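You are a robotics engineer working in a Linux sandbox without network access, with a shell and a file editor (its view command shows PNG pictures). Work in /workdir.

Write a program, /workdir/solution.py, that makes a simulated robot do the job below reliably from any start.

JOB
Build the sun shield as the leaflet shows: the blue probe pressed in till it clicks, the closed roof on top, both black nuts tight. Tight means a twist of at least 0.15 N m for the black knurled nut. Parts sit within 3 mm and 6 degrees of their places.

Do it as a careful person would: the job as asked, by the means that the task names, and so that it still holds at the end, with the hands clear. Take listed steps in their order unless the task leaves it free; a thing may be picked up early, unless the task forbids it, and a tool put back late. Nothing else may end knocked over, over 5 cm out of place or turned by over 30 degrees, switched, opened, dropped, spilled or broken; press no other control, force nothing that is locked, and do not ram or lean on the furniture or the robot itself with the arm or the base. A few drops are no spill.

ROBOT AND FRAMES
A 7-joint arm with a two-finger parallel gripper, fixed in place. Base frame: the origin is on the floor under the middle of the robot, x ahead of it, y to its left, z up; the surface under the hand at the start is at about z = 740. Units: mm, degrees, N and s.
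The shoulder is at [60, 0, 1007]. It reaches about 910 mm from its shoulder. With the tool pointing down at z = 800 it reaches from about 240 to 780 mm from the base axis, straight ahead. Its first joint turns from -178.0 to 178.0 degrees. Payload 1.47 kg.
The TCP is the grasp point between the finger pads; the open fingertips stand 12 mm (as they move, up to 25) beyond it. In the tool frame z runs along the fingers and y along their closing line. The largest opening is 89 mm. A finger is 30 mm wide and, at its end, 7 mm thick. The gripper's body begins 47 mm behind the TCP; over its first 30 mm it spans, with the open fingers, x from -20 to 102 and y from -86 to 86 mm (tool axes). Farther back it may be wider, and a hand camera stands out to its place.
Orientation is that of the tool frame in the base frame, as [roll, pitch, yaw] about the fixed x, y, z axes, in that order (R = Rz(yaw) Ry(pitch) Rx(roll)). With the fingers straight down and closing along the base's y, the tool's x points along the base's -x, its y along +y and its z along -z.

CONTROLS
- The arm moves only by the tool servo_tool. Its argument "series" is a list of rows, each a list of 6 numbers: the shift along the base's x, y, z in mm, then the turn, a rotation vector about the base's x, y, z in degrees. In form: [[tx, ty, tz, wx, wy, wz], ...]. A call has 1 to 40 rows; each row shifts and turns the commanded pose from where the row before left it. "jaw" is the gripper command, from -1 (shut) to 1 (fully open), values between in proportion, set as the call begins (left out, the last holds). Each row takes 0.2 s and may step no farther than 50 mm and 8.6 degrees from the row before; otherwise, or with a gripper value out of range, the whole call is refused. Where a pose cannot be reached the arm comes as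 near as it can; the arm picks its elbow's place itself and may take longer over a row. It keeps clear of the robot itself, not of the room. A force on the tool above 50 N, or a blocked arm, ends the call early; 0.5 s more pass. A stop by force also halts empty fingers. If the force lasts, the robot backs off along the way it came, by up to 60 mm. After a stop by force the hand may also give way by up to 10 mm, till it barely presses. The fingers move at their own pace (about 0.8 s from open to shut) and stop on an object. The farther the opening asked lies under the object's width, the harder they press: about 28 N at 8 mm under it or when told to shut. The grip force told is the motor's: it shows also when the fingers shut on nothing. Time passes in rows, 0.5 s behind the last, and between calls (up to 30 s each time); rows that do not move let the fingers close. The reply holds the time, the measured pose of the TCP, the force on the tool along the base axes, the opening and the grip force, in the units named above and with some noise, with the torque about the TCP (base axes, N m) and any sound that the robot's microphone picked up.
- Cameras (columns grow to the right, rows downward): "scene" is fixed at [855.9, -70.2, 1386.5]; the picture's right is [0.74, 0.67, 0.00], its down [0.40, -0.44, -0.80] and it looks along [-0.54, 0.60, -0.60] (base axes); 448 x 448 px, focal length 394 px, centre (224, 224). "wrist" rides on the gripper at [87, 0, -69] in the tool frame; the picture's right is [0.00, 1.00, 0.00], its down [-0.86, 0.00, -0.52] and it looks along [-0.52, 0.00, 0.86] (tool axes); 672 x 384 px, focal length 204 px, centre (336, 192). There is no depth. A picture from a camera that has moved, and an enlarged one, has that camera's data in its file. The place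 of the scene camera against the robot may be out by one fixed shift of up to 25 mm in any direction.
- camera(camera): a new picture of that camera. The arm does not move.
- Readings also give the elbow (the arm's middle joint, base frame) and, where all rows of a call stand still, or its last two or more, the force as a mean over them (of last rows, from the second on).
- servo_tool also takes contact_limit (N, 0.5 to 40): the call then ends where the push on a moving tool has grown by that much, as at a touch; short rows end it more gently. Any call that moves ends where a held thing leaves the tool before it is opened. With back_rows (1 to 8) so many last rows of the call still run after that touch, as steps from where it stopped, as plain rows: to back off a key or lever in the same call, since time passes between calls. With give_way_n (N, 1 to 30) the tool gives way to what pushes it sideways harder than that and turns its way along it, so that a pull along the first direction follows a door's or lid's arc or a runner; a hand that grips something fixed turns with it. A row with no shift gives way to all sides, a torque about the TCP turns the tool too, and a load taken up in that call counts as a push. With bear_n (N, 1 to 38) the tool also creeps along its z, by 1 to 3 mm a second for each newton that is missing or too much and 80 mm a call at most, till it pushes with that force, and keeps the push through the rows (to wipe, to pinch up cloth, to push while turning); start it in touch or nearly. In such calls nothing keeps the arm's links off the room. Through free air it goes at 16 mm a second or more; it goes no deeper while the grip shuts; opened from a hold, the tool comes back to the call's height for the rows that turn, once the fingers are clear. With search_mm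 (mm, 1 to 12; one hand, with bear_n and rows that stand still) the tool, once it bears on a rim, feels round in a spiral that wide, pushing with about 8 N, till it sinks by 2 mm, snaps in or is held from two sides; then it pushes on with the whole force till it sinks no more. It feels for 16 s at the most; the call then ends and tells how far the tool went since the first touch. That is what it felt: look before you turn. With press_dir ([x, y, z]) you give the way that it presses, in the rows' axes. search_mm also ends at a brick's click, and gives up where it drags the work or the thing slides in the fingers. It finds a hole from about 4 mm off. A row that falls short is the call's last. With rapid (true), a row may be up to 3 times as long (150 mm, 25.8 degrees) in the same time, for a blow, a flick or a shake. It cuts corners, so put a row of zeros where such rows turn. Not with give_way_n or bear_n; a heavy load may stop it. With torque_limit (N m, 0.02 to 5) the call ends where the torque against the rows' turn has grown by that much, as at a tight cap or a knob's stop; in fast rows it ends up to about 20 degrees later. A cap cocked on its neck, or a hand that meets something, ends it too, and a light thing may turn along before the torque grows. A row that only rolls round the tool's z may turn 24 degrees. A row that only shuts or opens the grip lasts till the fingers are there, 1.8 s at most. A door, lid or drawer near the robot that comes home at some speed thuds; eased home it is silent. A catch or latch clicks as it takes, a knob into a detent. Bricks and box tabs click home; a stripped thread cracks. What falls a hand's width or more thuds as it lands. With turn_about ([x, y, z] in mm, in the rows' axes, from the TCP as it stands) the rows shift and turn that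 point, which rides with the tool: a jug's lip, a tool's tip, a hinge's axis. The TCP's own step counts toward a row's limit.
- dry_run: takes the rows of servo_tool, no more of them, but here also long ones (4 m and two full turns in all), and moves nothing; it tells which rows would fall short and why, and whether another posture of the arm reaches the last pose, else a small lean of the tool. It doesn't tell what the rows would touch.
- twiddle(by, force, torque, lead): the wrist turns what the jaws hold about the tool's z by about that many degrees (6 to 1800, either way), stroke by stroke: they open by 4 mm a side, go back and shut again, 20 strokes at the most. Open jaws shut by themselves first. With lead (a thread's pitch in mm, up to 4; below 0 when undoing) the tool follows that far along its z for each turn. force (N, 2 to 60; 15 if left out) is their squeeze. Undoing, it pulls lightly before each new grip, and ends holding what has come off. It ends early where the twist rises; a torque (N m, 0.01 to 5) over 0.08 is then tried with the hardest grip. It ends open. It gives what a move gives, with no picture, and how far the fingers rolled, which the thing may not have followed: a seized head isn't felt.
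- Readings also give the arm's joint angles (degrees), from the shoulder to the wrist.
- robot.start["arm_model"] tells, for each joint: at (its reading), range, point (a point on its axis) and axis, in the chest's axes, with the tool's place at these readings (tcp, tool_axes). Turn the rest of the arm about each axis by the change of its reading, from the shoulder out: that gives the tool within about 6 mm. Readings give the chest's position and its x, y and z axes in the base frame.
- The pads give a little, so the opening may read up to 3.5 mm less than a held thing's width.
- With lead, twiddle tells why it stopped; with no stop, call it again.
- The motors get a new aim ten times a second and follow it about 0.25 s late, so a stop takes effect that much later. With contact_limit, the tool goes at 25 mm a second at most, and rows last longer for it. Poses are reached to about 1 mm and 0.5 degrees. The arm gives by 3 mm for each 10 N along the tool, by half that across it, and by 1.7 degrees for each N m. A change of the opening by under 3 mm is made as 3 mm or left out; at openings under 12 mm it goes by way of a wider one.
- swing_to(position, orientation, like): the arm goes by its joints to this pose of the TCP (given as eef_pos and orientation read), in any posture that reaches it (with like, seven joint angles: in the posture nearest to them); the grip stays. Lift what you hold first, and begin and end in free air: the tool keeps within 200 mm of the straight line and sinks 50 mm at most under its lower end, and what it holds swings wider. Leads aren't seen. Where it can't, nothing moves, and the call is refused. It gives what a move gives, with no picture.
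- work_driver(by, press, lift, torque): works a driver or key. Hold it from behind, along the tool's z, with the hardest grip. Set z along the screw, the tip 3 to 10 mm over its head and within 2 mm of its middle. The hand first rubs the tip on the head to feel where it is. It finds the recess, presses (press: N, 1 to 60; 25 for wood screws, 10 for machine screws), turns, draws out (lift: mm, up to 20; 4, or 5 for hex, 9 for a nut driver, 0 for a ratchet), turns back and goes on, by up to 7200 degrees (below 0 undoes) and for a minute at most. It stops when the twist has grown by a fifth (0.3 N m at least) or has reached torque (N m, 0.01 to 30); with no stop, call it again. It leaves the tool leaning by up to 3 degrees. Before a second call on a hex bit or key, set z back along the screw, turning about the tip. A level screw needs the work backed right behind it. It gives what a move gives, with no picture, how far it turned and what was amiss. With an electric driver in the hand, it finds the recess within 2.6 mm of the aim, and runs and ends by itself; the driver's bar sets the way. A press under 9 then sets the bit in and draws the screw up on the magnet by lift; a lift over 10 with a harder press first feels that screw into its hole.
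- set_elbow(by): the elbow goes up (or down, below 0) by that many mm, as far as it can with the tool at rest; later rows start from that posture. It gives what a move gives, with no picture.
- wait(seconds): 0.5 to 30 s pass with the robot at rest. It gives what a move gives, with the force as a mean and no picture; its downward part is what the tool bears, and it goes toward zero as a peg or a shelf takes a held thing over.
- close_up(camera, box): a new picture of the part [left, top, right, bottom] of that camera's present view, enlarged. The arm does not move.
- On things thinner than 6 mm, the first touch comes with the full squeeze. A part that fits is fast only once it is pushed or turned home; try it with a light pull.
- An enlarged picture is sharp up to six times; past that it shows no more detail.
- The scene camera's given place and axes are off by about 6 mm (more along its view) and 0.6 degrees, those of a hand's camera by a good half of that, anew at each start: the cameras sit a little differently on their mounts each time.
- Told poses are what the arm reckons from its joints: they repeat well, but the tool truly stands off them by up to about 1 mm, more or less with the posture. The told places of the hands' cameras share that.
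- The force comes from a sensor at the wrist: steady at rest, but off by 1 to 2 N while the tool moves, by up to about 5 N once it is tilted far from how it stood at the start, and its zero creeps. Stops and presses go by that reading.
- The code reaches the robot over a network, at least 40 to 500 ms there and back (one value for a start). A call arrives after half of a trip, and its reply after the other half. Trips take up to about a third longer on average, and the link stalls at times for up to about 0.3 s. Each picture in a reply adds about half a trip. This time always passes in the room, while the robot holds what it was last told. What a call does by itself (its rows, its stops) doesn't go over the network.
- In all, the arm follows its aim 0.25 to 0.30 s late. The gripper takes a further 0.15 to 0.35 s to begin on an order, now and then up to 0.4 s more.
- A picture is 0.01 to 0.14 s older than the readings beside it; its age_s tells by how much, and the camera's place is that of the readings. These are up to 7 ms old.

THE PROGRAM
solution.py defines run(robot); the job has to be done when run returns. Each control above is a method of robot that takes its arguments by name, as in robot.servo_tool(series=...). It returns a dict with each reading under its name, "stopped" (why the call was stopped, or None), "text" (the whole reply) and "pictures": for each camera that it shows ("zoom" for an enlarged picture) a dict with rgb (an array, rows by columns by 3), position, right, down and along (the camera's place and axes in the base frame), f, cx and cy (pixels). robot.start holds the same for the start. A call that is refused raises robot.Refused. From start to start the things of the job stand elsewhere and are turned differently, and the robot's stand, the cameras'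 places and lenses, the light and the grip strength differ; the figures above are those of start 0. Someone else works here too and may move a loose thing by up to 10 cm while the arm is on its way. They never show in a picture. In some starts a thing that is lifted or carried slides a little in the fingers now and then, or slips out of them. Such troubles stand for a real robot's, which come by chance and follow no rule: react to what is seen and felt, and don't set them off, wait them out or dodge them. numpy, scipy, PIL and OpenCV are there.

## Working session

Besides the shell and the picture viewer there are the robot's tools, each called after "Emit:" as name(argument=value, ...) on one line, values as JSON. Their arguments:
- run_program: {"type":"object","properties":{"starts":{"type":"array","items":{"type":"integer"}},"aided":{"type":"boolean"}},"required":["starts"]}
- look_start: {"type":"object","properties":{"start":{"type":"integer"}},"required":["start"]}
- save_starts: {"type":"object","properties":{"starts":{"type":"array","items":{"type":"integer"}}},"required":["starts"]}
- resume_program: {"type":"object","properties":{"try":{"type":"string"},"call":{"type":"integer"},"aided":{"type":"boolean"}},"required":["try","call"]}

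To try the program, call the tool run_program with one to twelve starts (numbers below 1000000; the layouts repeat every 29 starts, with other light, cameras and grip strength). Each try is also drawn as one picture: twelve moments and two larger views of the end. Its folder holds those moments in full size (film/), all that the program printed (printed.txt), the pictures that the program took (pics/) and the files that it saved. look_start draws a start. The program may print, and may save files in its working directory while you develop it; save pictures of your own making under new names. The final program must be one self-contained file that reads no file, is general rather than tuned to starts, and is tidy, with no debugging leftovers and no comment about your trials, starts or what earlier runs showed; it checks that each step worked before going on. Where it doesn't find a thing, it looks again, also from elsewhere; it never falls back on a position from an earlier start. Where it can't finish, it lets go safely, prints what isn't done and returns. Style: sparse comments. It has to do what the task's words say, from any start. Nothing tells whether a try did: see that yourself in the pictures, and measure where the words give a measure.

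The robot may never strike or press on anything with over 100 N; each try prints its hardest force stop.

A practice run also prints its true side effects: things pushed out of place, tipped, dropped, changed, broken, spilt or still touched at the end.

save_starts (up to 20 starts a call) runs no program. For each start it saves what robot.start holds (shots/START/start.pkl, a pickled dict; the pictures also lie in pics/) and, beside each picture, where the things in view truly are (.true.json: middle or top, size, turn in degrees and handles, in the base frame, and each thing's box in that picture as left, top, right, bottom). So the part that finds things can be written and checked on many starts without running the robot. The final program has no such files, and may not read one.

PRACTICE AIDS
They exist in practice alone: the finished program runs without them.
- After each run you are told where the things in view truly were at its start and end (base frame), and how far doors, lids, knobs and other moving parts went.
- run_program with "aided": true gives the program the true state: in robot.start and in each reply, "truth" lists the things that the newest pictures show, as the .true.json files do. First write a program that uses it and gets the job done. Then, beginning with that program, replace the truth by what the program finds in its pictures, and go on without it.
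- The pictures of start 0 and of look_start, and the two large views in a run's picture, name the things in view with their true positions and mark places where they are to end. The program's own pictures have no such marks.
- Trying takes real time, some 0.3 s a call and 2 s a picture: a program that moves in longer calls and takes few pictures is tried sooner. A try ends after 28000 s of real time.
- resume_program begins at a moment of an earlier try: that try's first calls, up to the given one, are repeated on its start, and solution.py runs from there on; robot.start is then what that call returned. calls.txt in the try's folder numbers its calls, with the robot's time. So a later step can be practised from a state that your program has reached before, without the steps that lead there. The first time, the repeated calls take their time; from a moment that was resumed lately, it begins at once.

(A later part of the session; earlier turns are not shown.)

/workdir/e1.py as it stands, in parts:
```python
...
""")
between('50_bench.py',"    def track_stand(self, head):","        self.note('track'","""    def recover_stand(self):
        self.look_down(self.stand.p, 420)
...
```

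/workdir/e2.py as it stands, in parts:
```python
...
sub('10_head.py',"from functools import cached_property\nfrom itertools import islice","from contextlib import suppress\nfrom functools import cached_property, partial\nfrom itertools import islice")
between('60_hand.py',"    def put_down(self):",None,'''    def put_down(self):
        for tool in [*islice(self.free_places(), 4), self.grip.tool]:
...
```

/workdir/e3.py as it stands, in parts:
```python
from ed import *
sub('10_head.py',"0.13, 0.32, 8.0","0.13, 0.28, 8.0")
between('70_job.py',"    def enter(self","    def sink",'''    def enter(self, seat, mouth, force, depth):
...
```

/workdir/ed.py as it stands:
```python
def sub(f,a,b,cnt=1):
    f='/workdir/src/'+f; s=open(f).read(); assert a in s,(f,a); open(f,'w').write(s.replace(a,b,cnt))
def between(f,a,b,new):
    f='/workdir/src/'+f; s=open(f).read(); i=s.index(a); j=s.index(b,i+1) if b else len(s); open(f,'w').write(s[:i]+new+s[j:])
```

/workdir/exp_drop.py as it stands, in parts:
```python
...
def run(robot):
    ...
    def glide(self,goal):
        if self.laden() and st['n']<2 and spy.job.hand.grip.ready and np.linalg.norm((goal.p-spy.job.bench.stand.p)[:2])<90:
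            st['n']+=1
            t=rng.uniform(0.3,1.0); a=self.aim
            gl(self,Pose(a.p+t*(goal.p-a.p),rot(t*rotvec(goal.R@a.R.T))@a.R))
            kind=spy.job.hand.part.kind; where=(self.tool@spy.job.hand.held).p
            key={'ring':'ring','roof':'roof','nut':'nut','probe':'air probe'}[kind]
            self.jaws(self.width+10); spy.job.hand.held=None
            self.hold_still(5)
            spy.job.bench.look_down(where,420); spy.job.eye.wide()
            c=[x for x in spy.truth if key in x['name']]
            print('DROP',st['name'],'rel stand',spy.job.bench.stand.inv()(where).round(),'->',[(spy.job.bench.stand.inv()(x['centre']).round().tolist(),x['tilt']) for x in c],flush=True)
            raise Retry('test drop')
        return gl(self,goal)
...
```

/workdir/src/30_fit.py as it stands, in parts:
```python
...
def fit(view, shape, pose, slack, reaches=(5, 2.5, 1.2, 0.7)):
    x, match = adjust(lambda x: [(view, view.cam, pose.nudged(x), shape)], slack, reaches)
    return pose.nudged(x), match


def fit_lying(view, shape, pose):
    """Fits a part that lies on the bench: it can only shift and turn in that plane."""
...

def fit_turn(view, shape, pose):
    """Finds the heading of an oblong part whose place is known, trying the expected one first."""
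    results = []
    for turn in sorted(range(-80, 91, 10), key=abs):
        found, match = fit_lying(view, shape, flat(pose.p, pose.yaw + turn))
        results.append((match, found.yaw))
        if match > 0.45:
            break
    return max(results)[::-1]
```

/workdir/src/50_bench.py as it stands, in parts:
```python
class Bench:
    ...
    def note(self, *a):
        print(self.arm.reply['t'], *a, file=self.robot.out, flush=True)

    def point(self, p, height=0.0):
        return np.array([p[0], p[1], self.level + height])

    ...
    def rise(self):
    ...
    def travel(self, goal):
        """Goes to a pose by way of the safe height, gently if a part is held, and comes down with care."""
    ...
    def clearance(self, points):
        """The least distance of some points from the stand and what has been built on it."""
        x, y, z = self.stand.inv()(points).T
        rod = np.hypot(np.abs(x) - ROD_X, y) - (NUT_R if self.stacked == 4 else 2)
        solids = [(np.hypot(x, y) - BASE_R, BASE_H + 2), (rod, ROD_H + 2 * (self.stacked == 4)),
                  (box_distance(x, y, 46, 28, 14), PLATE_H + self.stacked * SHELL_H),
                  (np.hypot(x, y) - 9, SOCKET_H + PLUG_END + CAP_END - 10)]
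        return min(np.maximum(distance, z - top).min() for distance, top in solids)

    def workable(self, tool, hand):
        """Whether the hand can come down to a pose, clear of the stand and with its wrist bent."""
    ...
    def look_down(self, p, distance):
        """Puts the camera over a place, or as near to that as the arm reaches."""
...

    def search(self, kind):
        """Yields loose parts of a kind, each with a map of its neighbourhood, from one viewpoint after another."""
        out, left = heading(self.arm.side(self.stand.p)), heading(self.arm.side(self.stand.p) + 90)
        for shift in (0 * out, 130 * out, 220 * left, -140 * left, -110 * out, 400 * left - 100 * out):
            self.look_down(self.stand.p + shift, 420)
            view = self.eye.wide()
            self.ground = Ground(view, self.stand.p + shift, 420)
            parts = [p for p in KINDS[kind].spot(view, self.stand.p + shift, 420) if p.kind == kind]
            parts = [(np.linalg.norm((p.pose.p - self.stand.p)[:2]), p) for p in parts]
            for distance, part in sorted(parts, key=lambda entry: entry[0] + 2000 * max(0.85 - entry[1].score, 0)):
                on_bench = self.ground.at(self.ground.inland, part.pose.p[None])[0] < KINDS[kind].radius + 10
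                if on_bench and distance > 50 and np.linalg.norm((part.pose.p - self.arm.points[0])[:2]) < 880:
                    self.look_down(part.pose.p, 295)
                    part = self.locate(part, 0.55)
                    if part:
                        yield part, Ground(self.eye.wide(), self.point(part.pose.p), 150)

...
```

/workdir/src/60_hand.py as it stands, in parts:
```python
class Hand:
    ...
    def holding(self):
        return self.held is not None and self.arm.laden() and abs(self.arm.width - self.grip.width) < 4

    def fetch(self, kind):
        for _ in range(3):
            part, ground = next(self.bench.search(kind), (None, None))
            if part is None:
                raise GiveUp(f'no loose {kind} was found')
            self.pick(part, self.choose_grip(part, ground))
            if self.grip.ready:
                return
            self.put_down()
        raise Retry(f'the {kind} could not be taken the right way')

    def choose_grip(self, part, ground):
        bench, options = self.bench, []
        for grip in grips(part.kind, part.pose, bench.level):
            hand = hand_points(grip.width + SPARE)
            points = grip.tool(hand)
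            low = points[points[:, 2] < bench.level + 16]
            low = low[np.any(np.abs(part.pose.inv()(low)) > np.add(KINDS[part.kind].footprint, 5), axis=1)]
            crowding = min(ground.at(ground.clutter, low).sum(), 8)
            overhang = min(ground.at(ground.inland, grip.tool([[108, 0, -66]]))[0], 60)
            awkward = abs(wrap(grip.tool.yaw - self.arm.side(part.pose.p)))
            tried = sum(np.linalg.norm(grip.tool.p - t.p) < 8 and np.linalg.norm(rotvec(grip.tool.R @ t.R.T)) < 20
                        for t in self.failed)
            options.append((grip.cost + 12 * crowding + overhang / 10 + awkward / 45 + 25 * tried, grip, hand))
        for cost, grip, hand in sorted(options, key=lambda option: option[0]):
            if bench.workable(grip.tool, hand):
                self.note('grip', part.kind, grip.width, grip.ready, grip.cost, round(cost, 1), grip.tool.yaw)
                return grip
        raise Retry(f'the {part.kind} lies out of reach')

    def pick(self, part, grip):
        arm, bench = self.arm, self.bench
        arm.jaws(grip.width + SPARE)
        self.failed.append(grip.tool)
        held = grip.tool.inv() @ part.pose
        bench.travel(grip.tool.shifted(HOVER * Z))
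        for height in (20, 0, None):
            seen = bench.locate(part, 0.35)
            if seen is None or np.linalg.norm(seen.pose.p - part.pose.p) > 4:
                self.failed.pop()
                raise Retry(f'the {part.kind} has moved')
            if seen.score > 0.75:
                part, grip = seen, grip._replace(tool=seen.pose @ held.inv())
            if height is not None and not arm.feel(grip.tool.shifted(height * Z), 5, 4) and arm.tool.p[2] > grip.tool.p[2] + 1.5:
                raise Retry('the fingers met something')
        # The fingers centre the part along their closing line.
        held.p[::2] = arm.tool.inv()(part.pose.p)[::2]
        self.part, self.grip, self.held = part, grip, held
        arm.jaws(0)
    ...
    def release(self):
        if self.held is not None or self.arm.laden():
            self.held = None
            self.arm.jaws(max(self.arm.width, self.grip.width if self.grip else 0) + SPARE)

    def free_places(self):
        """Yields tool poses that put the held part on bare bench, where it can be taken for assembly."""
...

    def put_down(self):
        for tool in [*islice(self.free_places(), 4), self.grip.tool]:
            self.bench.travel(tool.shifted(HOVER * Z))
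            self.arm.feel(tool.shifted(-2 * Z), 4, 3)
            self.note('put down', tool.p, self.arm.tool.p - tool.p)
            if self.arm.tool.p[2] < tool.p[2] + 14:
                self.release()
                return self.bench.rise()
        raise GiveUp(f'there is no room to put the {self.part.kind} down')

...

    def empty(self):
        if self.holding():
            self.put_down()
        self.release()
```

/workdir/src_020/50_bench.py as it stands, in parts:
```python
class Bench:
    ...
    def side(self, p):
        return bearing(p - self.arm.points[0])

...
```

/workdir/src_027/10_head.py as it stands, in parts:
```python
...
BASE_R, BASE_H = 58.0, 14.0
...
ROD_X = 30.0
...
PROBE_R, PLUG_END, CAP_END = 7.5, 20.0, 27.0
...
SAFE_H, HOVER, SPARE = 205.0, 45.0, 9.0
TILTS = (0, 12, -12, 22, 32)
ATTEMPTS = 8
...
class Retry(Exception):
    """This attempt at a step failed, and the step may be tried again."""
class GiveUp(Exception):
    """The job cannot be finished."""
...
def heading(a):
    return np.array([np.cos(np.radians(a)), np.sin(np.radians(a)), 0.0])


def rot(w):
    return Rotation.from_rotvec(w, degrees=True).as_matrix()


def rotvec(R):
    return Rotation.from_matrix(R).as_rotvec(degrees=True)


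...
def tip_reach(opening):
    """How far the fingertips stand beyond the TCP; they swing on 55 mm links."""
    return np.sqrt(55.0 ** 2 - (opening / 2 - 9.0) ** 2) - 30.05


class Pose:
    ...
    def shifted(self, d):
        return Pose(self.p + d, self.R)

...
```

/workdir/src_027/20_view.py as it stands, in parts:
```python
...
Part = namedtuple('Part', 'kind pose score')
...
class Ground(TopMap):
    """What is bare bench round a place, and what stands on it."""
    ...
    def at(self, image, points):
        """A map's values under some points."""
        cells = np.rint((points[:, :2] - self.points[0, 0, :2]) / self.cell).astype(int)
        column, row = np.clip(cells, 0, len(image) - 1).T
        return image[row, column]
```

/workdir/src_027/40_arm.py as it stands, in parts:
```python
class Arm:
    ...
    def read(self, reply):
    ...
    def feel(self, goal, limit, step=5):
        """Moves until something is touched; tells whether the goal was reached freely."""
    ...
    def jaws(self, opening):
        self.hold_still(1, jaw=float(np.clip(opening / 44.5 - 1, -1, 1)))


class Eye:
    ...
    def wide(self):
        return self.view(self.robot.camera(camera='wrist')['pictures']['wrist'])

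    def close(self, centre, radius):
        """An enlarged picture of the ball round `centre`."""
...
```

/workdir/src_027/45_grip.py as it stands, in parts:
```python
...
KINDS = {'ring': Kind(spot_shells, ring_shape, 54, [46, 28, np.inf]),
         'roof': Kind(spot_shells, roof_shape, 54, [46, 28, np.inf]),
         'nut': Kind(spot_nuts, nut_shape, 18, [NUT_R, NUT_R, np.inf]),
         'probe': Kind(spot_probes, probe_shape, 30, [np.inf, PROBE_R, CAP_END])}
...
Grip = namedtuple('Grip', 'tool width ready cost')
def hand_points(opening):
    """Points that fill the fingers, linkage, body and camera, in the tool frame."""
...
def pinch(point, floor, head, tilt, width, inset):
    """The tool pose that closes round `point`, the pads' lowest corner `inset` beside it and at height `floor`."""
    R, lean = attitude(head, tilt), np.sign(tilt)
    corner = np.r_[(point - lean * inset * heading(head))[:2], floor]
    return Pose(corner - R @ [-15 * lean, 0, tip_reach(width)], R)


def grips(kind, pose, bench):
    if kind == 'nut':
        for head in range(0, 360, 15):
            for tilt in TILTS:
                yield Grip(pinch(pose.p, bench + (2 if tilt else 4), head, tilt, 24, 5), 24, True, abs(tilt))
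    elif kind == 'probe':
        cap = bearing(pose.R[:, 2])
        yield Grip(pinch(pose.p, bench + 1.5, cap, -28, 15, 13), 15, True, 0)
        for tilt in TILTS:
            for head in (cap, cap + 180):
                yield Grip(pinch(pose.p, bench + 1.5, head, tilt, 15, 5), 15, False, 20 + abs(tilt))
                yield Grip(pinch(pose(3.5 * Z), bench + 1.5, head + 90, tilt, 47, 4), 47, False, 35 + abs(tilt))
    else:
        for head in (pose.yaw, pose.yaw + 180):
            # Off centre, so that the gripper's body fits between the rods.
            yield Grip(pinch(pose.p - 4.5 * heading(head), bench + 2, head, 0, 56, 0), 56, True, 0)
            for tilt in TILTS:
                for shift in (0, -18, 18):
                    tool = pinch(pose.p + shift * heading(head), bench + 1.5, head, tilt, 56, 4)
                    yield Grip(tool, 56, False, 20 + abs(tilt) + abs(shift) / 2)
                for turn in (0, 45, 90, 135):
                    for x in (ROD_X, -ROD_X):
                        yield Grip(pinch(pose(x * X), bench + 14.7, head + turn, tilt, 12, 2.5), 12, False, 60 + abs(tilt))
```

```bash
cd /workdir && python3 - <<'E'
from ed import *
sub('10_head.py',"TILTS = (0, 12, -12, 22, 32)","TILTS = (0, 12, -12, 22, 32, 45)")
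sub('45_grip.py',"""                for turn in (0, 45, 90, 135):
                    for x in (ROD_X, -ROD_X):
                        yield Grip(pinch(pose(x * X), bench + 14.7, head + turn, tilt, 12, 2.5), 12, False, 60 + abs(tilt))
""","")
s=open('src/45_grip.py').read()
s=s.replace("def grips(kind, pose, bench):","def grips(kind, pose, floor):").replace("bench + ","floor + ")
s=s.replace("""            for tilt in TILTS:
                yield Grip(pinch(pose.p, floor + (2 if tilt else 4), head, tilt, 24, 5), 24, True, abs(tilt))""",
"""            for tilt in TILTS:
                yield Grip(pinch(pose.p, floor + (2 if tilt else 4), head, tilt, 24, 5), 24, tilt < 40, abs(tilt))""")
open('src/45_grip.py','w').write(s)
sub('50_bench.py','''        """The least distance of some points from the stand and what has been built on it."""
''','''        """The least distance of some points from the stand and what is built on it; the low base needs less margin."""
''')
sub('50_bench.py',"(np.hypot(x, y) - BASE_R, BASE_H + 2)","(np.hypot(x, y) - BASE_R + 3, BASE_H - 3)")
sub('30_fit.py','''def fit_turn(''','''def fit_perched(view, shape, pose):
    """Fits a part that may rest on something, raised and tipped."""
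    seeds = [Pose(pose.p + lift * Z, rot(tip) @ pose.R)
             for lift in (5, 16) for tip in (0 * X, 13 * X, -13 * X, 13 * Y, -13 * Y)]
    found, match = max((fit(view, shape, seed, [6, 6, 8, 8, 8, 6], (8, 5, 2.5, 1.2, 0.7)) for seed in seeds),
                       key=lambda result: result[1])
    plausible = -1 < found.p[2] - pose.p[2] < 30 and (found.R @ pose.R.T)[2, 2] > 0.85
    return found, match * plausible


def fit_turn(''')
between('50_bench.py','    def search',None,'''    def candidates(self, kind):
        """Yields what looks like a loose part of a kind, from one viewpoint after another."""
        out, left = heading(self.arm.side(self.stand.p)), heading(self.arm.side(self.stand.p) + 90)
        for shift in (0 * out, 130 * out, 220 * left, -140 * left, -110 * out, 400 * left - 100 * out):
            self.look_down(self.stand.p + shift, 420)
            view = self.eye.wide()
            self.ground = Ground(view, self.stand.p + shift, 420)
            parts = [p for p in KINDS[kind].spot(view, self.stand.p + shift, 420) if p.kind == kind]
            parts = [(np.linalg.norm((p.pose.p - self.stand.p)[:2]), p) for p in parts]
            for distance, part in sorted(parts, key=lambda entry: entry[0] + 2000 * max(0.85 - entry[1].score, 0)):
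                on_bench = self.ground.at(self.ground.inland, part.pose.p[None])[0] < KINDS[kind].radius + 10
                if on_bench and distance > 50 and np.linalg.norm((part.pose.p - self.arm.points[0])[:2]) < 880:
                    yield part

    def search(self, kind):
        """Gives a loose part, a map of its neighbourhood, and whether the part lies the right way up."""
        doubtful = []
        for guess in self.candidates(kind):
            self.look_down(guess.pose.p, 295)
            part, view = self.locate(guess, 0.55), self.eye.wide()
            ground = Ground(view, self.point(guess.pose.p), 150)
            if part:
                return part, ground, True
            for guess in KINDS[kind].spot(view, self.point(guess.pose.p), 110):
                if guess.kind == kind and np.linalg.norm((guess.pose.p - ground.centre)[:2]) < 30:
                    view = self.eye.close(guess.pose(10 * Z), KINDS[kind].radius + 14)
                    pose, match = fit_perched(view, KINDS[kind].shape, guess.pose)
                    self.note('perched', kind, pose.p, rotvec(pose.R @ guess.pose.R.T), match, guess.score)
                    self.robot.log[-1]['fit'] = (kind, pose.p, pose.R)
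                    if match > 0.6:
                        return Part(kind, pose, match), ground, True
                    doubtful.append((guess, ground, False))
                    break
        if not doubtful:
            raise GiveUp(f'no loose {kind} was found')
        return max(doubtful, key=lambda entry: entry[0].score)

    def locate(self, part, floor):
        kind = KINDS[part.kind]
        pose, match = fit_lying(self.eye.close(part.pose(5 * Z), kind.radius + 8), kind.shape, part.pose)
        self.note('locate', part.kind, pose.p, pose.p - part.pose.p, match)
        if part.kind == 'nut':
            pose = Pose(pose.p, part.pose.R)
        return Part(part.kind, pose, match) if match > floor else None


''')
between('60_hand.py','    def fetch','    def choose_grip','''    def fetch(self, kind):
        for _ in range(5):
            part, ground, upright = self.bench.search(kind)
            grip = upright and self.choose_grip(part, ground)
            if not grip:
                self.drag(part, ground)
                continue
            self.pick(part, grip)
            if grip.ready:
                return
            self.put_down()
        raise GiveUp(f'the {kind} could not be taken the right way')

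''')
sub('60_hand.py',"""        for grip in grips(part.kind, part.pose, bench.level):
""","""        for grip in grips(part.kind, part.pose, max(bench.level, part.pose.p[2] - PROBE_R)):
""")
sub('60_hand.py',"""                return grip
        raise Retry(f'the {part.kind} lies out of reach')
""",'''                return grip
        return None

    def drag(self, part, ground):
        """Slides a part that cannot be gripped as it lies towards open bench, under the shut fingertips."""
        arm, bench, hand = self.arm, self.bench, hand_points(0)
        place = bench.point(part.pose.p)
        way = max((heading(a) for a in range(0, 360, 20)),
                  key=lambda way: ground.at(ground.room, place + np.outer([45, 70, 95], way)).sum())
        tools = (pinch(place, bench.level + 10, head, tilt, 0, 0) for tilt in (0, 22, 45) for head in range(0, 360, 30))
        tool = next((t for t in tools if bench.workable(t, hand) and bench.workable(t.shifted(40 * way), hand)), None)
        if tool is None:
            raise Retry(f'the {part.kind} lies out of reach')
        self.note('drag', place, way)
        arm.jaws(0)
        bench.travel(tool.shifted(HOVER * Z))
        arm.feel(tool, 3, 3)
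        rows = [[0.0] * 6] * 4 + [[*(2 * way).tolist(), 0, 0, 0]] * 20
        arm.read(bench.robot.servo_tool(series=rows, bear_n=4, press_dir=[0, 0, -1]))
        arm.aim = arm.tool
''')
between('60_hand.py','    def put_down','    def empty','''    def touch_down(self, tool):
        """Lowers the held part until it meets something; tells how high the fingertips then are."""
        corners = [[x, 0, tip_reach(self.grip.width)] for x in (15, -15)]
        self.arm.feel(tool.shifted((self.bench.level - tool(corners)[:, 2].min()) * Z), 4, 3)
        return self.arm.tool(corners)[:, 2].min() - self.bench.level

    def put_down(self):
        for tool in [*islice(self.free_places(), 4), self.grip.tool]:
            self.bench.travel(tool.shifted(HOVER * Z))
            height = self.touch_down(tool)
            self.note('put down', tool.p, height)
            if height < 16:
                self.release()
                return self.bench.rise()
        raise GiveUp(f'there is no room to put the {self.part.kind} down')

    def set_down_here(self):
        if self.holding():
            self.touch_down(self.arm.aim)
        self.release()

''')
E
sed -i 's/t=rng.uniform(0.3,1.0)/t=rng.uniform(0.2,0.72)/; s/SEED=0/SEED=1/' exp_drop.py
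sh mk.sh exp_drop.py; sed -n 30,56p src/45_grip.py
```

```text
    corner = np.r_[(point - lean * inset * heading(head))[:2], floor]
    return Pose(corner - R @ [-15 * lean, 0, tip_reach(width)], R)


def grips(kind, pose, floor):
    if kind == 'nut':
        for head in range(0, 360, 15):
            for tilt in TILTS:
                yield Grip(pinch(pose.p, floor + (2 if tilt else 4), head, tilt, 24, 5), 24, tilt < 40, abs(tilt))
    elif kind == 'probe':
        cap = bearing(pose.R[:, 2])
        yield Grip(pinch(pose.p, floor + 1.5, cap, -28, 15, 13), 15, True, 0)
        for tilt in TILTS:
            for head in (cap, cap + 180):
                yield Grip(pinch(pose.p, floor + 1.5, head, tilt, 15, 5), 15, False, 20 + abs(tilt))
                yield Grip(pinch(pose(3.5 * Z), floor + 1.5, head + 90, tilt, 47, 4), 47, False, 35 + abs(tilt))
    else:
        for head in (pose.yaw, pose.yaw + 180):
            # Off centre, so that the gripper's body fits between the rods.
            yield Grip(pinch(pose.p - 4.5 * heading(head), floor + 2, head, 0, 56, 0), 56, True, 0)
            for tilt in TILTS:
                for shift in (0, -18, 18):
                    tool = pinch(pose.p + shift * heading(head), floor + 1.5, head, tilt, 56, 4)
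                    yield Grip(tool, 56, False, 20 + abs(tilt) + abs(shift) / 2)
```

Emit:
run_program(starts=[95,96,97,98,116,117,118,119], aided=true)

```text
start 95: the program ran to its end; ended at 661 s after 422 calls; force stops 0; side effects: none; picture: runs/031_start95/film.png
truly, at the start (base frame, mm): white louvre ring middle [283.0, 480.0, 749.0], turned -78.0 degrees; white louvre ring middle [584.0, 545.0, 749.0], turned 169.0 degrees; white louvre ring middle [331.0, 658.0, 749.0], turned 89.0 degrees; white shield roof middle [541.0, 407.0, 749.0], turned 157.0 degrees; blue air probe middle [644.0, 403.0, 747.0], turned -71.0 degrees; black knurled nut middle [552.0, 633.0, 747.0], turned -87.0 degrees; black knurled nut middle [561.0, 302.0, 747.0], turned 7.0 degrees; wooden probe holder middle [468.0, 331.0, 747.0], turned -45.0 degrees; shield stand middle [454.0, 494.0, 805.0], turned -45.0 degrees
truly, at the end (base frame, mm): white louvre ring middle [390.0, 477.0, 758.0], turned -78.0 degrees; white louvre ring middle [232.0, 596.0, 749.0], turned 169.0 degrees; white louvre ring middle [331.0, 658.0, 749.0], turned 89.0 degrees; white shield roof middle [547.0, 401.0, 749.0], turned 159.0 degrees; blue air probe middle [454.0, 493.0, 811.0], turned -120.0 degrees; black knurled nut middle [552.0, 633.0, 747.0], turned -87.0 degrees; black knurled nut middle [561.0, 302.0, 747.0], turned 7.0 degrees; shield stand middle [454.0, 494.0, 805.0], turned -45.0 degrees; wooden probe holder middle [468.0, 331.0, 747.0], turned -45.0 degrees; scrap tray middle [364.0, 824.0, 754.0], turned -45.0 degrees
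DROP the probe rel stand [139.  48. 198.] -> [([192.0, 179.0, 6.0], 90)]
Trouble with the probe: test drop.
Trouble with the probe: the probe has moved.
Trouble with the probe: the probe has moved.
DROP the probe rel stand [ 41. -78. 193.] -> [([61.0, -27.0, 6.0], 90)]
Trouble with the probe: test drop.
Trouble with the probe: the fingers met something.
Trouble with the probe: the fingers met something.
Trouble with the probe: the fingers missed the probe.
DROP the first ring rel stand [-52. -61. 181.] -> [([-57.0, -69.0, 7.0], 0), ([-229.0, -84.0, 7.0], 0), ([-202.0, 30.0, 7.0], 0)]
Trouble with the first ring: test drop.
DROP the first ring rel stand [-45. -51. 180.] -> [([-33.0, -57.0, 16.0], 19), ([-229.0, -84.0, 7.0], 0), ([-202.0, 30.0, 7.0], 0)]
Trouble with the first ring: test drop.
Trouble with the first ring: the ring lies out of reach.
Trouble with the first ring: the ring lies out of reach.
Trouble with the first ring: the ring lies out of reach.
Trouble with the first ring: the ring lies out of reach.
Trouble with the first ring: the ring lies out of reach.
Trouble with the first ring: the ring lies out of reach.
Stopped, as too many attempts failed. Not done: the first ring, the second ring, the third ring, the roof, the first nut, the second nut.

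start 96: the program ran to its end; ended at 1805 s after 1036 calls; force stops 0; side effects: sh nut on the floor; picture: runs/031_start96/film.png
truly, at the start (base frame, mm): white louvre ring middle [193.0, 586.0, 749.0], turned 62.0 degrees; white louvre ring middle [348.0, 640.0, 749.0], turned 42.0 degrees; white louvre ring middle [529.0, 475.0, 749.0], turned 29.0 degrees; white shield roof middle [308.0, 373.0, 749.0], turned 84.0 degrees; blue air probe middle [463.0, 573.0, 747.0], turned 3.0 degrees; black knurled nut middle [444.0, 306.0, 747.0], turned -36.0 degrees; black knurled nut middle [489.0, 393.0, 747.0], turned -43.0 degrees; wooden probe holder middle [397.0, 331.0, 747.0], turned -45.0 degrees
truly, at the end (base frame, mm): white louvre ring middle [384.0, 494.0, 795.0], turned 135.0 degrees; white louvre ring middle [384.0, 494.0, 831.0], turned 135.0 degrees; white louvre ring middle [384.0, 494.0, 813.0], turned 135.0 degrees; white shield roof middle [384.0, 494.0, 849.0], turned 135.0 degrees; black knurled nut middle [405.0, 472.0, 865.0], turned -6.0 degrees
DROP the probe rel stand [-57.  -9. 212.] -> [([-119.0, 243.0, 6.0], 90)]
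Trouble with the probe: test drop.
DROP the probe rel stand [-64. -15. 207.] -> [([-94.0, 48.0, 13.0], 119)]
Trouble with the probe: test drop.
DROP the first ring rel stand [ 53.  42. 182.] -> [([-199.0, -71.0, 7.0], 0), ([-129.0, 80.0, 7.0], 0), ([141.0, 153.0, 7.0], 180)]
Trouble with the first ring: test drop.
DROP the first ring rel stand [-82.  46. 181.] -> [([-199.0, -71.0, 7.0], 0), ([-87.0, 61.0, 7.0], 0), ([141.0, 153.0, 7.0], 180)]
Trouble with the first ring: test drop.
Trouble with the first ring: the ring does not go down.
DROP the second ring rel stand [ 72.  62. 189.] -> [([1.0, -1.0, 53.0], 0), ([-309.0, -70.0, 7.0], 0), ([167.0, 218.0, 7.0], 180)]
Trouble with the second ring: test drop.
Trouble with the second ring: the ring has moved.
Trouble with the second ring: the ring has moved.
Trouble with the second ring: the ring has moved.
DROP the second ring rel stand [-45.  15. 189.] -> [([0.0, -2.0, 53.0], 0), ([-309.0, -70.0, 7.0], 0), ([-137.0, 165.0, 7.0], 0)]
Trouble with the second ring: test drop.
DROP the third ring rel stand [-197.  -43.  180.] -> [([0.0, -2.0, 53.0], 0), ([-196.0, -44.0, 7.0], 0), ([0.0, -2.0, 71.0], 0)]
Trouble with the third ring: test drop.
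DROP the third ring rel stand [-130.  -28.  182.] -> [([0.0, -1.0, 53.0], 0), ([-132.0, -27.0, 7.0], 0), ([0.0, -1.0, 71.0], 0)]
Trouble with the third ring: test drop.
DROP the roof rel stand [ 19. -86. 181.] -> [([29.0, -87.0, 15.0], 14)]
Trouble with the roof: test drop.
DROP the roof rel stand [-62. -60. 181.] -> [([-59.0, -82.0, 7.0], 0)]
Trouble with the roof: test drop.
DROP the first nut rel stand [ 80.   1. 176.] -> [([176.0, -92.0, 5.0], 0), ([1.0, -444.0, -735.0], 0)]
Trouble with the first nut: test drop.
DROP the first nut rel stand [112. -51. 176.] -> [([96.0, -140.0, 5.0], 0), ([1.0, -444.0, -735.0], 0)]
Trouble with the first nut: test drop.
Stopped, as no loose nut was found. Not done: the second nut.

start 97: the program ran to its end; ended at 197 s after 137 calls; force stops 0; side effects: sh probe on the floor; picture: runs/031_start97/film.png
truly, at the start (base frame, mm): white louvre ring middle [203.0, 457.0, 749.0], turned 141.0 degrees; white louvre ring middle [244.0, 309.0, 749.0], turned 92.0 degrees; white louvre ring middle [340.0, 551.0, 749.0], turned -131.0 degrees; white shield roof middle [449.0, 480.0, 749.0], turned 126.0 degrees; blue air probe middle [447.0, 260.0, 747.0], turned 140.0 degrees; black knurled nut middle [509.0, 318.0, 747.0], turned -101.0 degrees; black knurled nut middle [460.0, 338.0, 747.0], turned 143.0 degrees; wooden probe holder middle [362.0, 225.0, 747.0], turned -45.0 degrees; shield stand middle [348.0, 387.0, 805.0], turned -45.0 degrees
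truly, at the end (base frame, mm): white louvre ring middle [203.0, 457.0, 749.0], turned 141.0 degrees; white louvre ring middle [244.0, 309.0, 749.0], turned 92.0 degrees; white louvre ring middle [340.0, 551.0, 749.0], turned -131.0 degrees; white shield roof middle [449.0, 480.0, 749.0], turned 126.0 degrees; black knurled nut middle [509.0, 318.0, 747.0], turned -101.0 degrees; black knurled nut middle [459.0, 339.0, 747.0], turned 144.0 degrees
DROP the probe rel stand [ 88.  82. 191.] -> [([116.0, 71.0, 7.0], 90)]
Trouble with the probe: test drop.
DROP the probe rel stand [ 91.  76. 204.] -> [([279.0, 157.0, -733.0], 90)]
Trouble with the probe: test drop.
Stopped, as no loose probe was found. Not done: the probe, the first ring, the second ring, the third ring, the roof, the first nut, the second nut.

start 98: the program ran to its end; ended at 337 s after 214 calls; force stops 0; side effects: none; picture: runs/031_start98/film.png
truly, at the start (base frame, mm): white louvre ring middle [290.0, 303.0, 749.0], turned 135.0 degrees; white louvre ring middle [268.0, 583.0, 749.0], turned 54.0 degrees; white louvre ring middle [208.0, 409.0, 749.0], turned 16.0 degrees; white shield roof middle [568.0, 335.0, 749.0], turned -11.0 degrees; blue air probe middle [351.0, 324.0, 747.0], turned 147.0 degrees; black knurled nut middle [489.0, 170.0, 747.0], turned 172.0 degrees; black knurled nut middle [310.0, 461.0, 747.0], turned -66.0 degrees
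truly, at the end (base frame, mm): white louvre ring middle [289.0, 301.0, 749.0], turned 135.0 degrees; white louvre ring middle [268.0, 583.0, 749.0], turned 54.0 degrees; white louvre ring middle [208.0, 409.0, 749.0], turned 16.0 degrees; white shield roof middle [568.0, 335.0, 749.0], turned -11.0 degrees; blue air probe middle [540.0, 410.0, 748.0], turned -130.0 degrees; black knurled nut middle [489.0, 170.0, 747.0], turned 172.0 degrees; black knurled nut middle [310.0, 461.0, 747.0], turned -66.0 degrees; shield stand middle [419.0, 387.0, 805.0], turned -45.0 degrees; wooden probe holder middle [433.0, 225.0, 747.0], turned -45.0 degrees; shield leaflet middle [685.0, 667.0, 873.0], turned -43.0 degrees; scrap tray middle [329.0, 718.0, 754.0], turned -45.0 degrees
Trouble with the probe: the probe has moved.
DROP the probe rel stand [-32. -23. 222.] -> [([-2.0, -169.0, 20.0], 91)]
Trouble with the probe: test drop.
Trouble with the probe: the probe has moved.
Trouble with the probe: the probe has moved.
Trouble with the probe: the probe has moved.
Trouble with the probe: the probe has moved.
DROP the probe rel stand [  3. -62. 220.] -> [([-22.0, 226.0, 7.0], 90)]
Trouble with the probe: test drop.
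Trouble with the probe: it slipped out of the fingers.
Stopped, as too many attempts failed. Not done: the probe, the first ring, the second ring, the third ring, the roof, the first nut, the second nut.

start 116: the program ran to its end; ended at 1184 s after 602 calls; force stops 0; side effects: none; picture: runs/031_start116/film.png
truly, at the start (base frame, mm): white louvre ring middle [195.0, 510.0, 749.0], turned 85.0 degrees; white louvre ring middle [402.0, 599.0, 749.0], turned 79.0 degrees; white louvre ring middle [517.0, 552.0, 749.0], turned -158.0 degrees; white shield roof middle [622.0, 389.0, 749.0], turned -67.0 degrees; blue air probe middle [417.0, 307.0, 747.0], turned 98.0 degrees; black knurled nut middle [255.0, 412.0, 747.0], turned -58.0 degrees; black knurled nut middle [504.0, 341.0, 747.0], turned 129.0 degrees
truly, at the end (base frame, mm): white louvre ring middle [263.0, 499.0, 749.0], turned -156.0 degrees; white louvre ring middle [454.0, 423.0, 813.0], turned -45.0 degrees; white louvre ring middle [454.0, 423.0, 795.0], turned -45.0 degrees; white shield roof middle [622.0, 389.0, 749.0], turned -67.0 degrees; blue air probe middle [454.0, 422.0, 811.0], turned -90.0 degrees; black knurled nut middle [251.0, 413.0, 747.0], turned -58.0 degrees; black knurled nut middle [504.0, 341.0, 747.0], turned 129.0 degrees; shield stand middle [454.0, 423.0, 805.0], turned -45.0 degrees; scrap tray middle [368.0, 757.0, 754.0], turned -45.0 degrees; wooden probe holder middle [468.0, 260.0, 747.0], turned -45.0 degrees; green cell middle [247.0, 846.0, 790.0], turned -45.0 degrees; black clamp knob middle [247.0, 870.0, 849.0], turned -45.0 degrees; orange battery cover middle [247.0, 870.0, 829.0], turned -45.0 degrees; green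 cell middle [272.0, 870.0, 790.0], turned -45.0 degrees; field battery base middle [247.0, 870.0, 797.0], turned -45.0 degrees
DROP the probe rel stand [ -8. -35. 222.] -> [([-332.0, 118.0, 6.0], 90)]
Trouble with the probe: test drop.
Trouble with the probe: the fingers met something.
DROP the probe rel stand [-88.   6. 221.] -> [([-29.0, 67.0, 6.0], 90)]
Trouble with the probe: test drop.
DROP the first ring rel stand [-37.  91. 181.] -> [([-246.0, -121.0, 7.0], 0), ([-162.0, 88.0, 7.0], 0), ([-40.0, 118.0, 7.0], 0)]
Trouble with the first ring: test drop.
DROP the first ring rel stand [-31.  92. 181.] -> [([-245.0, -121.0, 7.0], 0), ([-162.0, 88.0, 7.0], 0), ([-44.0, 103.0, 7.0], 0)]
Trouble with the first ring: test drop.
DROP the second ring rel stand [-85.  46. 181.] -> [([-245.0, -121.0, 7.0], 0), ([-99.0, 53.0, 7.0], 0), ([-0.0, 0.0, 53.0], 0)]
Trouble with the second ring: test drop.
DROP the second ring rel stand [-46.  24. 181.] -> [([-245.0, -121.0, 7.0], 0), ([-91.0, 177.0, 7.0], 0), ([-1.0, 0.0, 53.0], 0)]
Trouble with the second ring: test drop.
DROP the third ring rel stand [-102.  -50.  181.] -> [([-99.0, -49.0, 7.0], 0), ([-0.0, 0.0, 71.0], 0), ([-0.0, 0.0, 53.0], 0)]
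Trouble with the third ring: test drop.
DROP the third ring rel stand [-39. -22. 181.] -> [([-88.0, -114.0, 7.0], 180), ([-0.0, 0.0, 71.0], 0), ([-0.0, 0.0, 53.0], 0)]
Trouble with the third ring: test drop.
Trouble with the third ring: the ring sits badly in the fingers.
Trouble with the third ring: the ring has moved.
Trouble with the third ring: the ring has moved.
Trouble with the third ring: the ring has moved.
Trouble with the third ring: the ring has moved.
Trouble with the third ring: the ring has moved.
Stopped, as too many attempts failed. Not done: the third ring, the roof, the first nut, the second nut.

start 117: the program ran to its end; ended at 606 s after 415 calls; force stops 0; side effects: none; picture: runs/031_start117/film.png
truly, at the start (base frame, mm): white louvre ring middle [211.0, 359.0, 749.0], turned -71.0 degrees; white louvre ring middle [292.0, 587.0, 749.0], turned -5.0 degrees; white louvre ring middle [453.0, 534.0, 749.0], turned -106.0 degrees; white shield roof middle [480.0, 380.0, 749.0], turned -175.0 degrees; blue air probe middle [386.0, 338.0, 747.0], turned 167.0 degrees; black knurled nut middle [380.0, 238.0, 747.0], turned 150.0 degrees; black knurled nut middle [440.0, 295.0, 747.0], turned -71.0 degrees; shield stand middle [313.0, 423.0, 805.0], turned -45.0 degrees; wooden probe holder middle [327.0, 260.0, 747.0], turned -45.0 degrees
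truly, at the end (base frame, mm): white louvre ring middle [102.0, 531.0, 749.0], turned -109.0 degrees; white louvre ring middle [312.0, 423.0, 795.0], turned -45.0 degrees; white louvre ring middle [365.0, 463.0, 758.0], turned -47.0 degrees; white shield roof middle [480.0, 380.0, 749.0], turned -175.0 degrees; blue air probe middle [312.0, 422.0, 811.0], turned 153.0 degrees; black knurled nut middle [380.0, 238.0, 747.0], turned 150.0 degrees; black knurled nut middle [440.0, 295.0, 747.0], turned -71.0 degrees; shield stand middle [313.0, 423.0, 805.0], turned -45.0 degrees; wooden probe holder middle [327.0, 260.0, 747.0], turned -45.0 degrees; shield leaflet middle [570.0, 688.0, 873.0], turned -48.0 degrees; scrap tray middle [223.0, 753.0, 754.0], turned -45.0 degrees
DROP the probe rel stand [ 34.  60. 220.] -> [([-69.0, 229.0, 6.0], 90)]
Trouble with the probe: test drop.
DROP the probe rel stand [ 55. 104. 206.] -> [([7.0, 232.0, 5.0], 90)]
Trouble with the probe: test drop.
DROP the first ring rel stand [-21. -94. 181.] -> [([-21.0, -95.0, 7.0], 0), ([-131.0, 101.0, 7.0], 0), ([20.0, 178.0, 7.0], 0)]
Trouble with the first ring: test drop.
Trouble with the first ring: the ring has moved.
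DROP the first ring rel stand [-74.  59. 180.] -> [([-226.0, -73.0, 7.0], 0), ([-76.0, 67.0, 7.0], 0), ([20.0, 178.0, 7.0], 0)]
Trouble with the first ring: test drop.
DROP the second ring rel stand [  7.  66. 181.] -> [([-225.0, -73.0, 7.0], 0), ([-1.0, -1.0, 53.0], 0), ([8.0, 65.0, 16.0], 19)]
Trouble with the second ring: test drop.
Trouble with the second ring: the ring lies out of reach.
Trouble with the second ring: the ring lies out of reach.
Trouble with the second ring: the ring lies out of reach.
Trouble with the second ring: the ring lies out of reach.
Trouble with the second ring: the ring lies out of reach.
Trouble with the second ring: the ring lies out of reach.
Trouble with the second ring: the ring lies out of reach.
Stopped, as too many attempts failed. Not done: the second ring, the third ring, the roof, the first nut, the second nut.

start 118: the program ran to its end; ended at 82 s after 67 calls; force stops 0; side effects: sh probe on the floor; picture: runs/031_start118/film.png
truly, at the start (base frame, mm): white louvre ring middle [140.0, 420.0, 749.0], turned 149.0 degrees; white louvre ring middle [180.0, 601.0, 749.0], turned 70.0 degrees; white louvre ring middle [450.0, 487.0, 749.0], turned 133.0 degrees; white shield roof middle [214.0, 306.0, 749.0], turned 105.0 degrees; blue air probe middle [458.0, 304.0, 747.0], turned 105.0 degrees; black knurled nut middle [224.0, 503.0, 747.0], turned -131.0 degrees; black knurled nut middle [397.0, 223.0, 747.0], turned -155.0 degrees; wooden probe holder middle [327.0, 260.0, 747.0], turned -45.0 degrees; shield stand middle [313.0, 423.0, 805.0], turned -45.0 degrees
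truly, at the end (base frame, mm): white louvre ring middle [140.0, 420.0, 749.0], turned 149.0 degrees; white louvre ring middle [180.0, 601.0, 749.0], turned 70.0 degrees; white louvre ring middle [450.0, 487.0, 749.0], turned 133.0 degrees; white shield roof middle [214.0, 306.0, 749.0], turned 105.0 degrees; black knurled nut middle [224.0, 503.0, 747.0], turned -131.0 degrees; black knurled nut middle [397.0, 223.0, 747.0], turned -155.0 degrees
DROP the probe rel stand [ 63.   8. 219.] -> [([389.0, 256.0, -733.0], 90)]
Trouble with the probe: test drop.
Stopped, as no loose probe was found. Not done: the probe, the first ring, the second ring, the third ring, the roof, the first nut, the second nut.

start 119: the program ran to its end; ended at 247 s after 138 calls; force stops 0; side effects: sh probe on the floor; picture: runs/031_start119/film.png
truly, at the start (base frame, mm): white louvre ring middle [265.0, 482.0, 749.0], turned -65.0 degrees; white louvre ring middle [357.0, 550.0, 749.0], turned -41.0 degrees; white louvre ring middle [453.0, 593.0, 749.0], turned 117.0 degrees; white shield roof middle [634.0, 423.0, 749.0], turned -164.0 degrees; blue air probe middle [428.0, 283.0, 747.0], turned 40.0 degrees; black knurled nut middle [387.0, 356.0, 747.0], turned -77.0 degrees; black knurled nut middle [586.0, 538.0, 747.0], turned 85.0 degrees; shield stand middle [454.0, 423.0, 805.0], turned -45.0 degrees
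truly, at the end (base frame, mm): white louvre ring middle [265.0, 482.0, 749.0], turned -65.0 degrees; white louvre ring middle [357.0, 550.0, 749.0], turned -41.0 degrees; white louvre ring middle [453.0, 593.0, 749.0], turned 117.0 degrees; white shield roof middle [634.0, 423.0, 749.0], turned -164.0 degrees; black knurled nut middle [388.0, 355.0, 747.0], turned -80.0 degrees; black knurled nut middle [586.0, 538.0, 747.0], turned 85.0 degrees; black clamp knob middle [247.0, 870.0, 849.0], turned -45.0 degrees; orange battery cover middle [247.0, 870.0, 829.0], turned -45.0 degrees; green cell middle [247.0, 846.0, 790.0], turned -45.0 degrees; burnt cell middle [223.0, 870.0, 790.0], turned -45.0 degrees
DROP the probe rel stand [ 50. -75. 198.] -> [([14.0, -66.0, 7.0], 90)]
Trouble with the probe: test drop.
DROP the probe rel stand [-31. -36. 216.] -> [([-187.0, -631.0, -733.0], 90)]
Trouble with the probe: test drop.
Stopped, as no loose probe was found. Not done: the probe, the first ring, the second ring, the third ring, the roof, the first nut, the second nut.
```

```bash
cd /workdir && grep "perched\| drag " runs/031*/trace.txt | grep -v servo | cut -c10-150 | awk '{k=$1; sub(/:.*/,"",k); c[k]++; if(c[k]<=12) print}'; echo; grep -v "servo\|swing\|  pic" runs/031_start98/trace.txt | sed -n 8,40p | cut -c1-150
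```

```text
start116/trace.txt:145.1 perched probe [300.83 743.43 749.95] [-7.33  4.85 -1.74] 1.0 0.9202449
start116/trace.txt:289.6 drag [478.   491.46 741.93] [1. 0. 0.]
start116/trace.txt:954.4 perched ring [311.17 404.01 752.32] [ 1.84 -4.7  -1.18] 0.78125 0.9738662
start116/trace.txt:1026.7 perched ring [262.54 498.42 752.33] [-3.3   3.01 -0.83] 0.7875 0.97682923
start116/trace.txt:1058.7 perched ring [262.55 498.49 752.13] [ 1.57 -5.03 -1.05] 0.78125 0.98105943
start116/trace.txt:1093.9 perched ring [262.65 498.68 752.23] [ 2.46 -4.55 -0.87] 0.78125 0.9759678
start116/trace.txt:1129.0 perched ring [262.74 498.57 752.24] [-1.78  3.47 -1.11] 0.775 0.971793
start116/trace.txt:1161.6 perched ring [262.59 498.49 752.28] [ 2.34 -4.71 -0.89] 0.78125 0.9833577
start117/trace.txt:545.6 perched ring [362.46 460.97 751.48] [-12.29  13.93  -2.34] 0.85 0.99143475
start117/trace.txt:555.5 perched ring [362.34 461.09 751.42] [-12.29  13.97  -2.34] 0.84375 0.99419713
start117/trace.txt:565.5 perched ring [362.57 461.27 751.34] [-12.27  13.96  -2.33] 0.85 0.99240994
start117/trace.txt:575.3 perched ring [362.51 461.01 751.36] [-12.29  13.91  -2.34] 0.85 0.9922042
start117/trace.txt:585.2 perched ring [362.43 461.01 751.36] [-12.29  13.93  -2.34] 0.85 0.9936675
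start117/trace.txt:595.0 perched ring [362.38 460.93 751.36] [-12.31  13.95  -2.33] 0.85 0.9933233
start117/trace.txt:605.0 perched ring [362.42 461.05 751.6 ] [-12.29  13.95  -2.33] 0.85 0.99356705
start119/trace.txt:82.8 drag [420.3  364.05 740.57] [-0.17 -0.98  0.  ]
start119/trace.txt:112.0 drag [422.58 364.11 740.57] [-0.17 -0.98  0.  ]
start95/trace.txt:230.1 perched probe [480.38 432.8  751.03] [-0.1   0.39  0.8 ] 0.9090909090909091 0.97224015
start95/trace.txt:262.7 perched probe [480.47 432.71 750.97] [-0.07  0.25  0.82] 0.9318181818181818 0.9604232
start95/trace.txt:294.9 perched probe [480.68 432.77 752.67] [13.21  0.4   1.28] 0.9101123595505618 0.9443562
start95/trace.txt:330.0 perched probe [483.82 435.22 750.51] [-0.11  0.41  1.95] 0.9204545454545454 0.94793576
start95/trace.txt:539.0 drag [363.34 484.69 741.5 ] [-1.  0.  0.]
start95/trace.txt:604.2 perched ring [391.54 477.9  751.55] [  4.8  -18.03  -3.16] 0.85 0.930054
start95/trace.txt:615.4 perched ring [391.65 477.76 751.51] [  4.88 -18.04  -3.14] 0.85 0.934741
start95/trace.txt:626.4 perched ring [391.56 478.32 751.56] [  4.92 -17.98  -3.17] 0.85 0.93914646
start95/trace.txt:637.5 perched ring [391.73 478.25 751.38] [  4.87 -18.05  -3.18] 0.85 0.9342638
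start95/trace.txt:648.7 perched ring [391.7  478.22 751.3 ] [  4.85 -18.04  -3.17] 0.85 0.93149126
start95/trace.txt:660.0 perched ring [391.82 478.04 751.47] [  4.86 -18.06  -3.15] 0.85 0.93405807
start96/trace.txt:204.8 perched probe [352.26 599.78 765.35] [  4.96 -13.05   3.79] 0.3372093023255814 0.93792486
start96/trace.txt:210.1 perched probe [349.95 600.45 764.34] [-16.59   0.58   4.88] 0.38636363636363635 0.9362425
start96/trace.txt:216.3 perched probe [351.59 599.89 765.36] [5.74 0.06 3.13] 0.3181818181818182 0.94455373
start96/trace.txt:222.2 perched probe [352.13 599.99 765.68] [6.96 0.12 5.25] 0.38636363636363635 0.9363814
start96/trace.txt:228.3 perched probe [352.43 599.81 766.32] [  3.93 -13.28   3.72] 0.375 0.9446732
start96/trace.txt:235.2 perched probe [351.57 600.98 754.95] [  2.97 -13.34   2.75] 0.36363636363636365 0.9395512
start96/trace.txt:235.2 drag [350.84 599.31 741.76] [1. 0. 0.]
start96/trace.txt:607.2 perched ring [592.02 505.91 752.7 ] [-3.25 -2.97  1.26] 0.78125 0.93401694
start96/trace.txt:607.2 drag [592.02 505.91 741.76] [-0.94 -0.34  0.  ]
start96/trace.txt:639.0 perched ring [566.22 491.88 752.58] [4.38 2.41 1.6 ] 0.775 0.9396683
start96/trace.txt:681.8 perched ring [656.66 533.4  752.81] [ 3.72  3.26 -3.29] 0.775 0.87528855
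start96/trace.txt:681.8 drag [656.66 533.4  741.76] [-0.94 -0.34  0.  ]
start98/trace.txt:118.3 perched probe [297.4  272.35 763.81] [11.71  0.93  8.19] 0.8181818181818182 0.957232
start98/trace.txt:150.5 perched probe [297.15 272.55 763.42] [ 4.28 14.08 -2.65] 0.8539325842696629 0.9701225
start98/trace.txt:184.2 perched probe [297.22 272.99 755.17] [13.18 -0.52  1.81] 0.75 0.96421534
start98/trace.txt:220.8 perched probe [297.3  272.74 762.55] [ 8.17  1.66 -3.54] 0.8295454545454546 0.9598092
start98/trace.txt:259.1 perched probe [296.76 275.58 761.31] [-3.82 11.92 -3.64] 0.6704545454545454 0.96432644

54.6 track [0.2  0.02 0.  ] 1.0
54.6    top -0.049891201996956624 0.9210526315789473
59.2 probe gap 0 [-0.08  0.11 57.  ] [ 0.    0.   -3.6  -3.48  0.2   0.  ] 0.09090909090909091
59.2 probe gap 4 [-0.08  0.11 57.  ] [ 0.    0.   -5.36 -5.36  0.87  0.  ] 0.09090909090909091
59.2 probe gap 8 [-0.08  0.11 57.  ] [-0.02 -0.    3.02  2.91 -5.81  0.  ] 0.11363636363636363
61.3 track [-0.02  0.01  0.  ] 1.0
61.3    top 0.057862334427227324 0.9210526315789473
65.3 locate probe [311.23 393.09 748.16] [ 0.7  -0.73  0.  ] 1.0
65.3 grip probe 15 True 0 1.9 144.73095522676024
76.2 locate probe [310.8  393.18 748.16] [-0.42  0.09  0.  ] 0.9772727272727273
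78.8 locate probe [310.44 393.3  748.16] [-0.36  0.12  0.  ] 0.9318181818181818
81.3 locate probe [311.17 392.96 748.16] [ 0.73 -0.34  0.  ] 0.7386363636363636
98.7 track [-0.37  0.22  0.  ] 1.0
98.7    top -0.0400476850274174 0.9210526315789473
103.2 probe gap 0 [ 0.38  0.07 57.  ] [-0.01  0.   -3.67 -3.59 -1.84 -0.  ] 0.10227272727272728
103.2 probe gap 4 [ 0.38  0.07 57.  ] [-0.01  0.   -5.58 -5.47 -1.47 -0.  ] 0.10344827586206896
103.2 probe gap 8 [ 0.38  0.07 57.  ] [ 0.02 -0.    1.35  1.17  1.35 -0.  ] 0.10344827586206896
105.3 track [ 0.05 -0.03  0.  ] 1.0
105.3    top -0.012245409530521556 0.9210526315789473
118.3 locate probe [300.5  257.74 748.16] [ 0.67 -2.71  0.  ] 0.20454545454545456
118.3 perched probe [297.4  272.35 763.81] [11.71  0.93  8.19] 0.8181818181818182 0.957232
118.3 grip probe 15 True 0 8.9 -81.78970313847715
130.2 locate probe [298.43 269.29 763.81] [ 1.04 -3.07  0.  ] 0.5454545454545454
132.7 locate probe [298.86 266.52 763.81] [ 1.46 -5.83  0.  ] 0.5
137.9 track [0.03 0.12 0.  ] 1.0
137.9    top -0.030412808143694292 0.9078947368421053
142.5 probe gap 0 [ 0.31  0.16 57.  ] [-0.01  0.   -3.76 -3.59 -1.02 -0.  ] 0.10227272727272728
142.5 probe gap 4 [ 0.31  0.16 57.  ] [ 0.02  0.   -0.34 -0.41  3.74  0.  ] 0.045454545454545456
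142.5 probe gap 8 [ 0.31  0.16 57.  ] [-0.02 -0.    3.11  2.4  -2.77  0.  ] 0.022988505747126436
144.6 track [ 0.02 -0.46  0.  ] 1.0
144.6    top 0.014493018447240047 0.9210526315789473
150.5 locate probe [300.66 267.55 748.16] [-0.56  0.65  0.  ] 0.19318181818181818
150.5 perched probe [297.15 272.55 763.42] [ 4.28 14.08 -2.65] 0.8539325842696629 0.9701225
```

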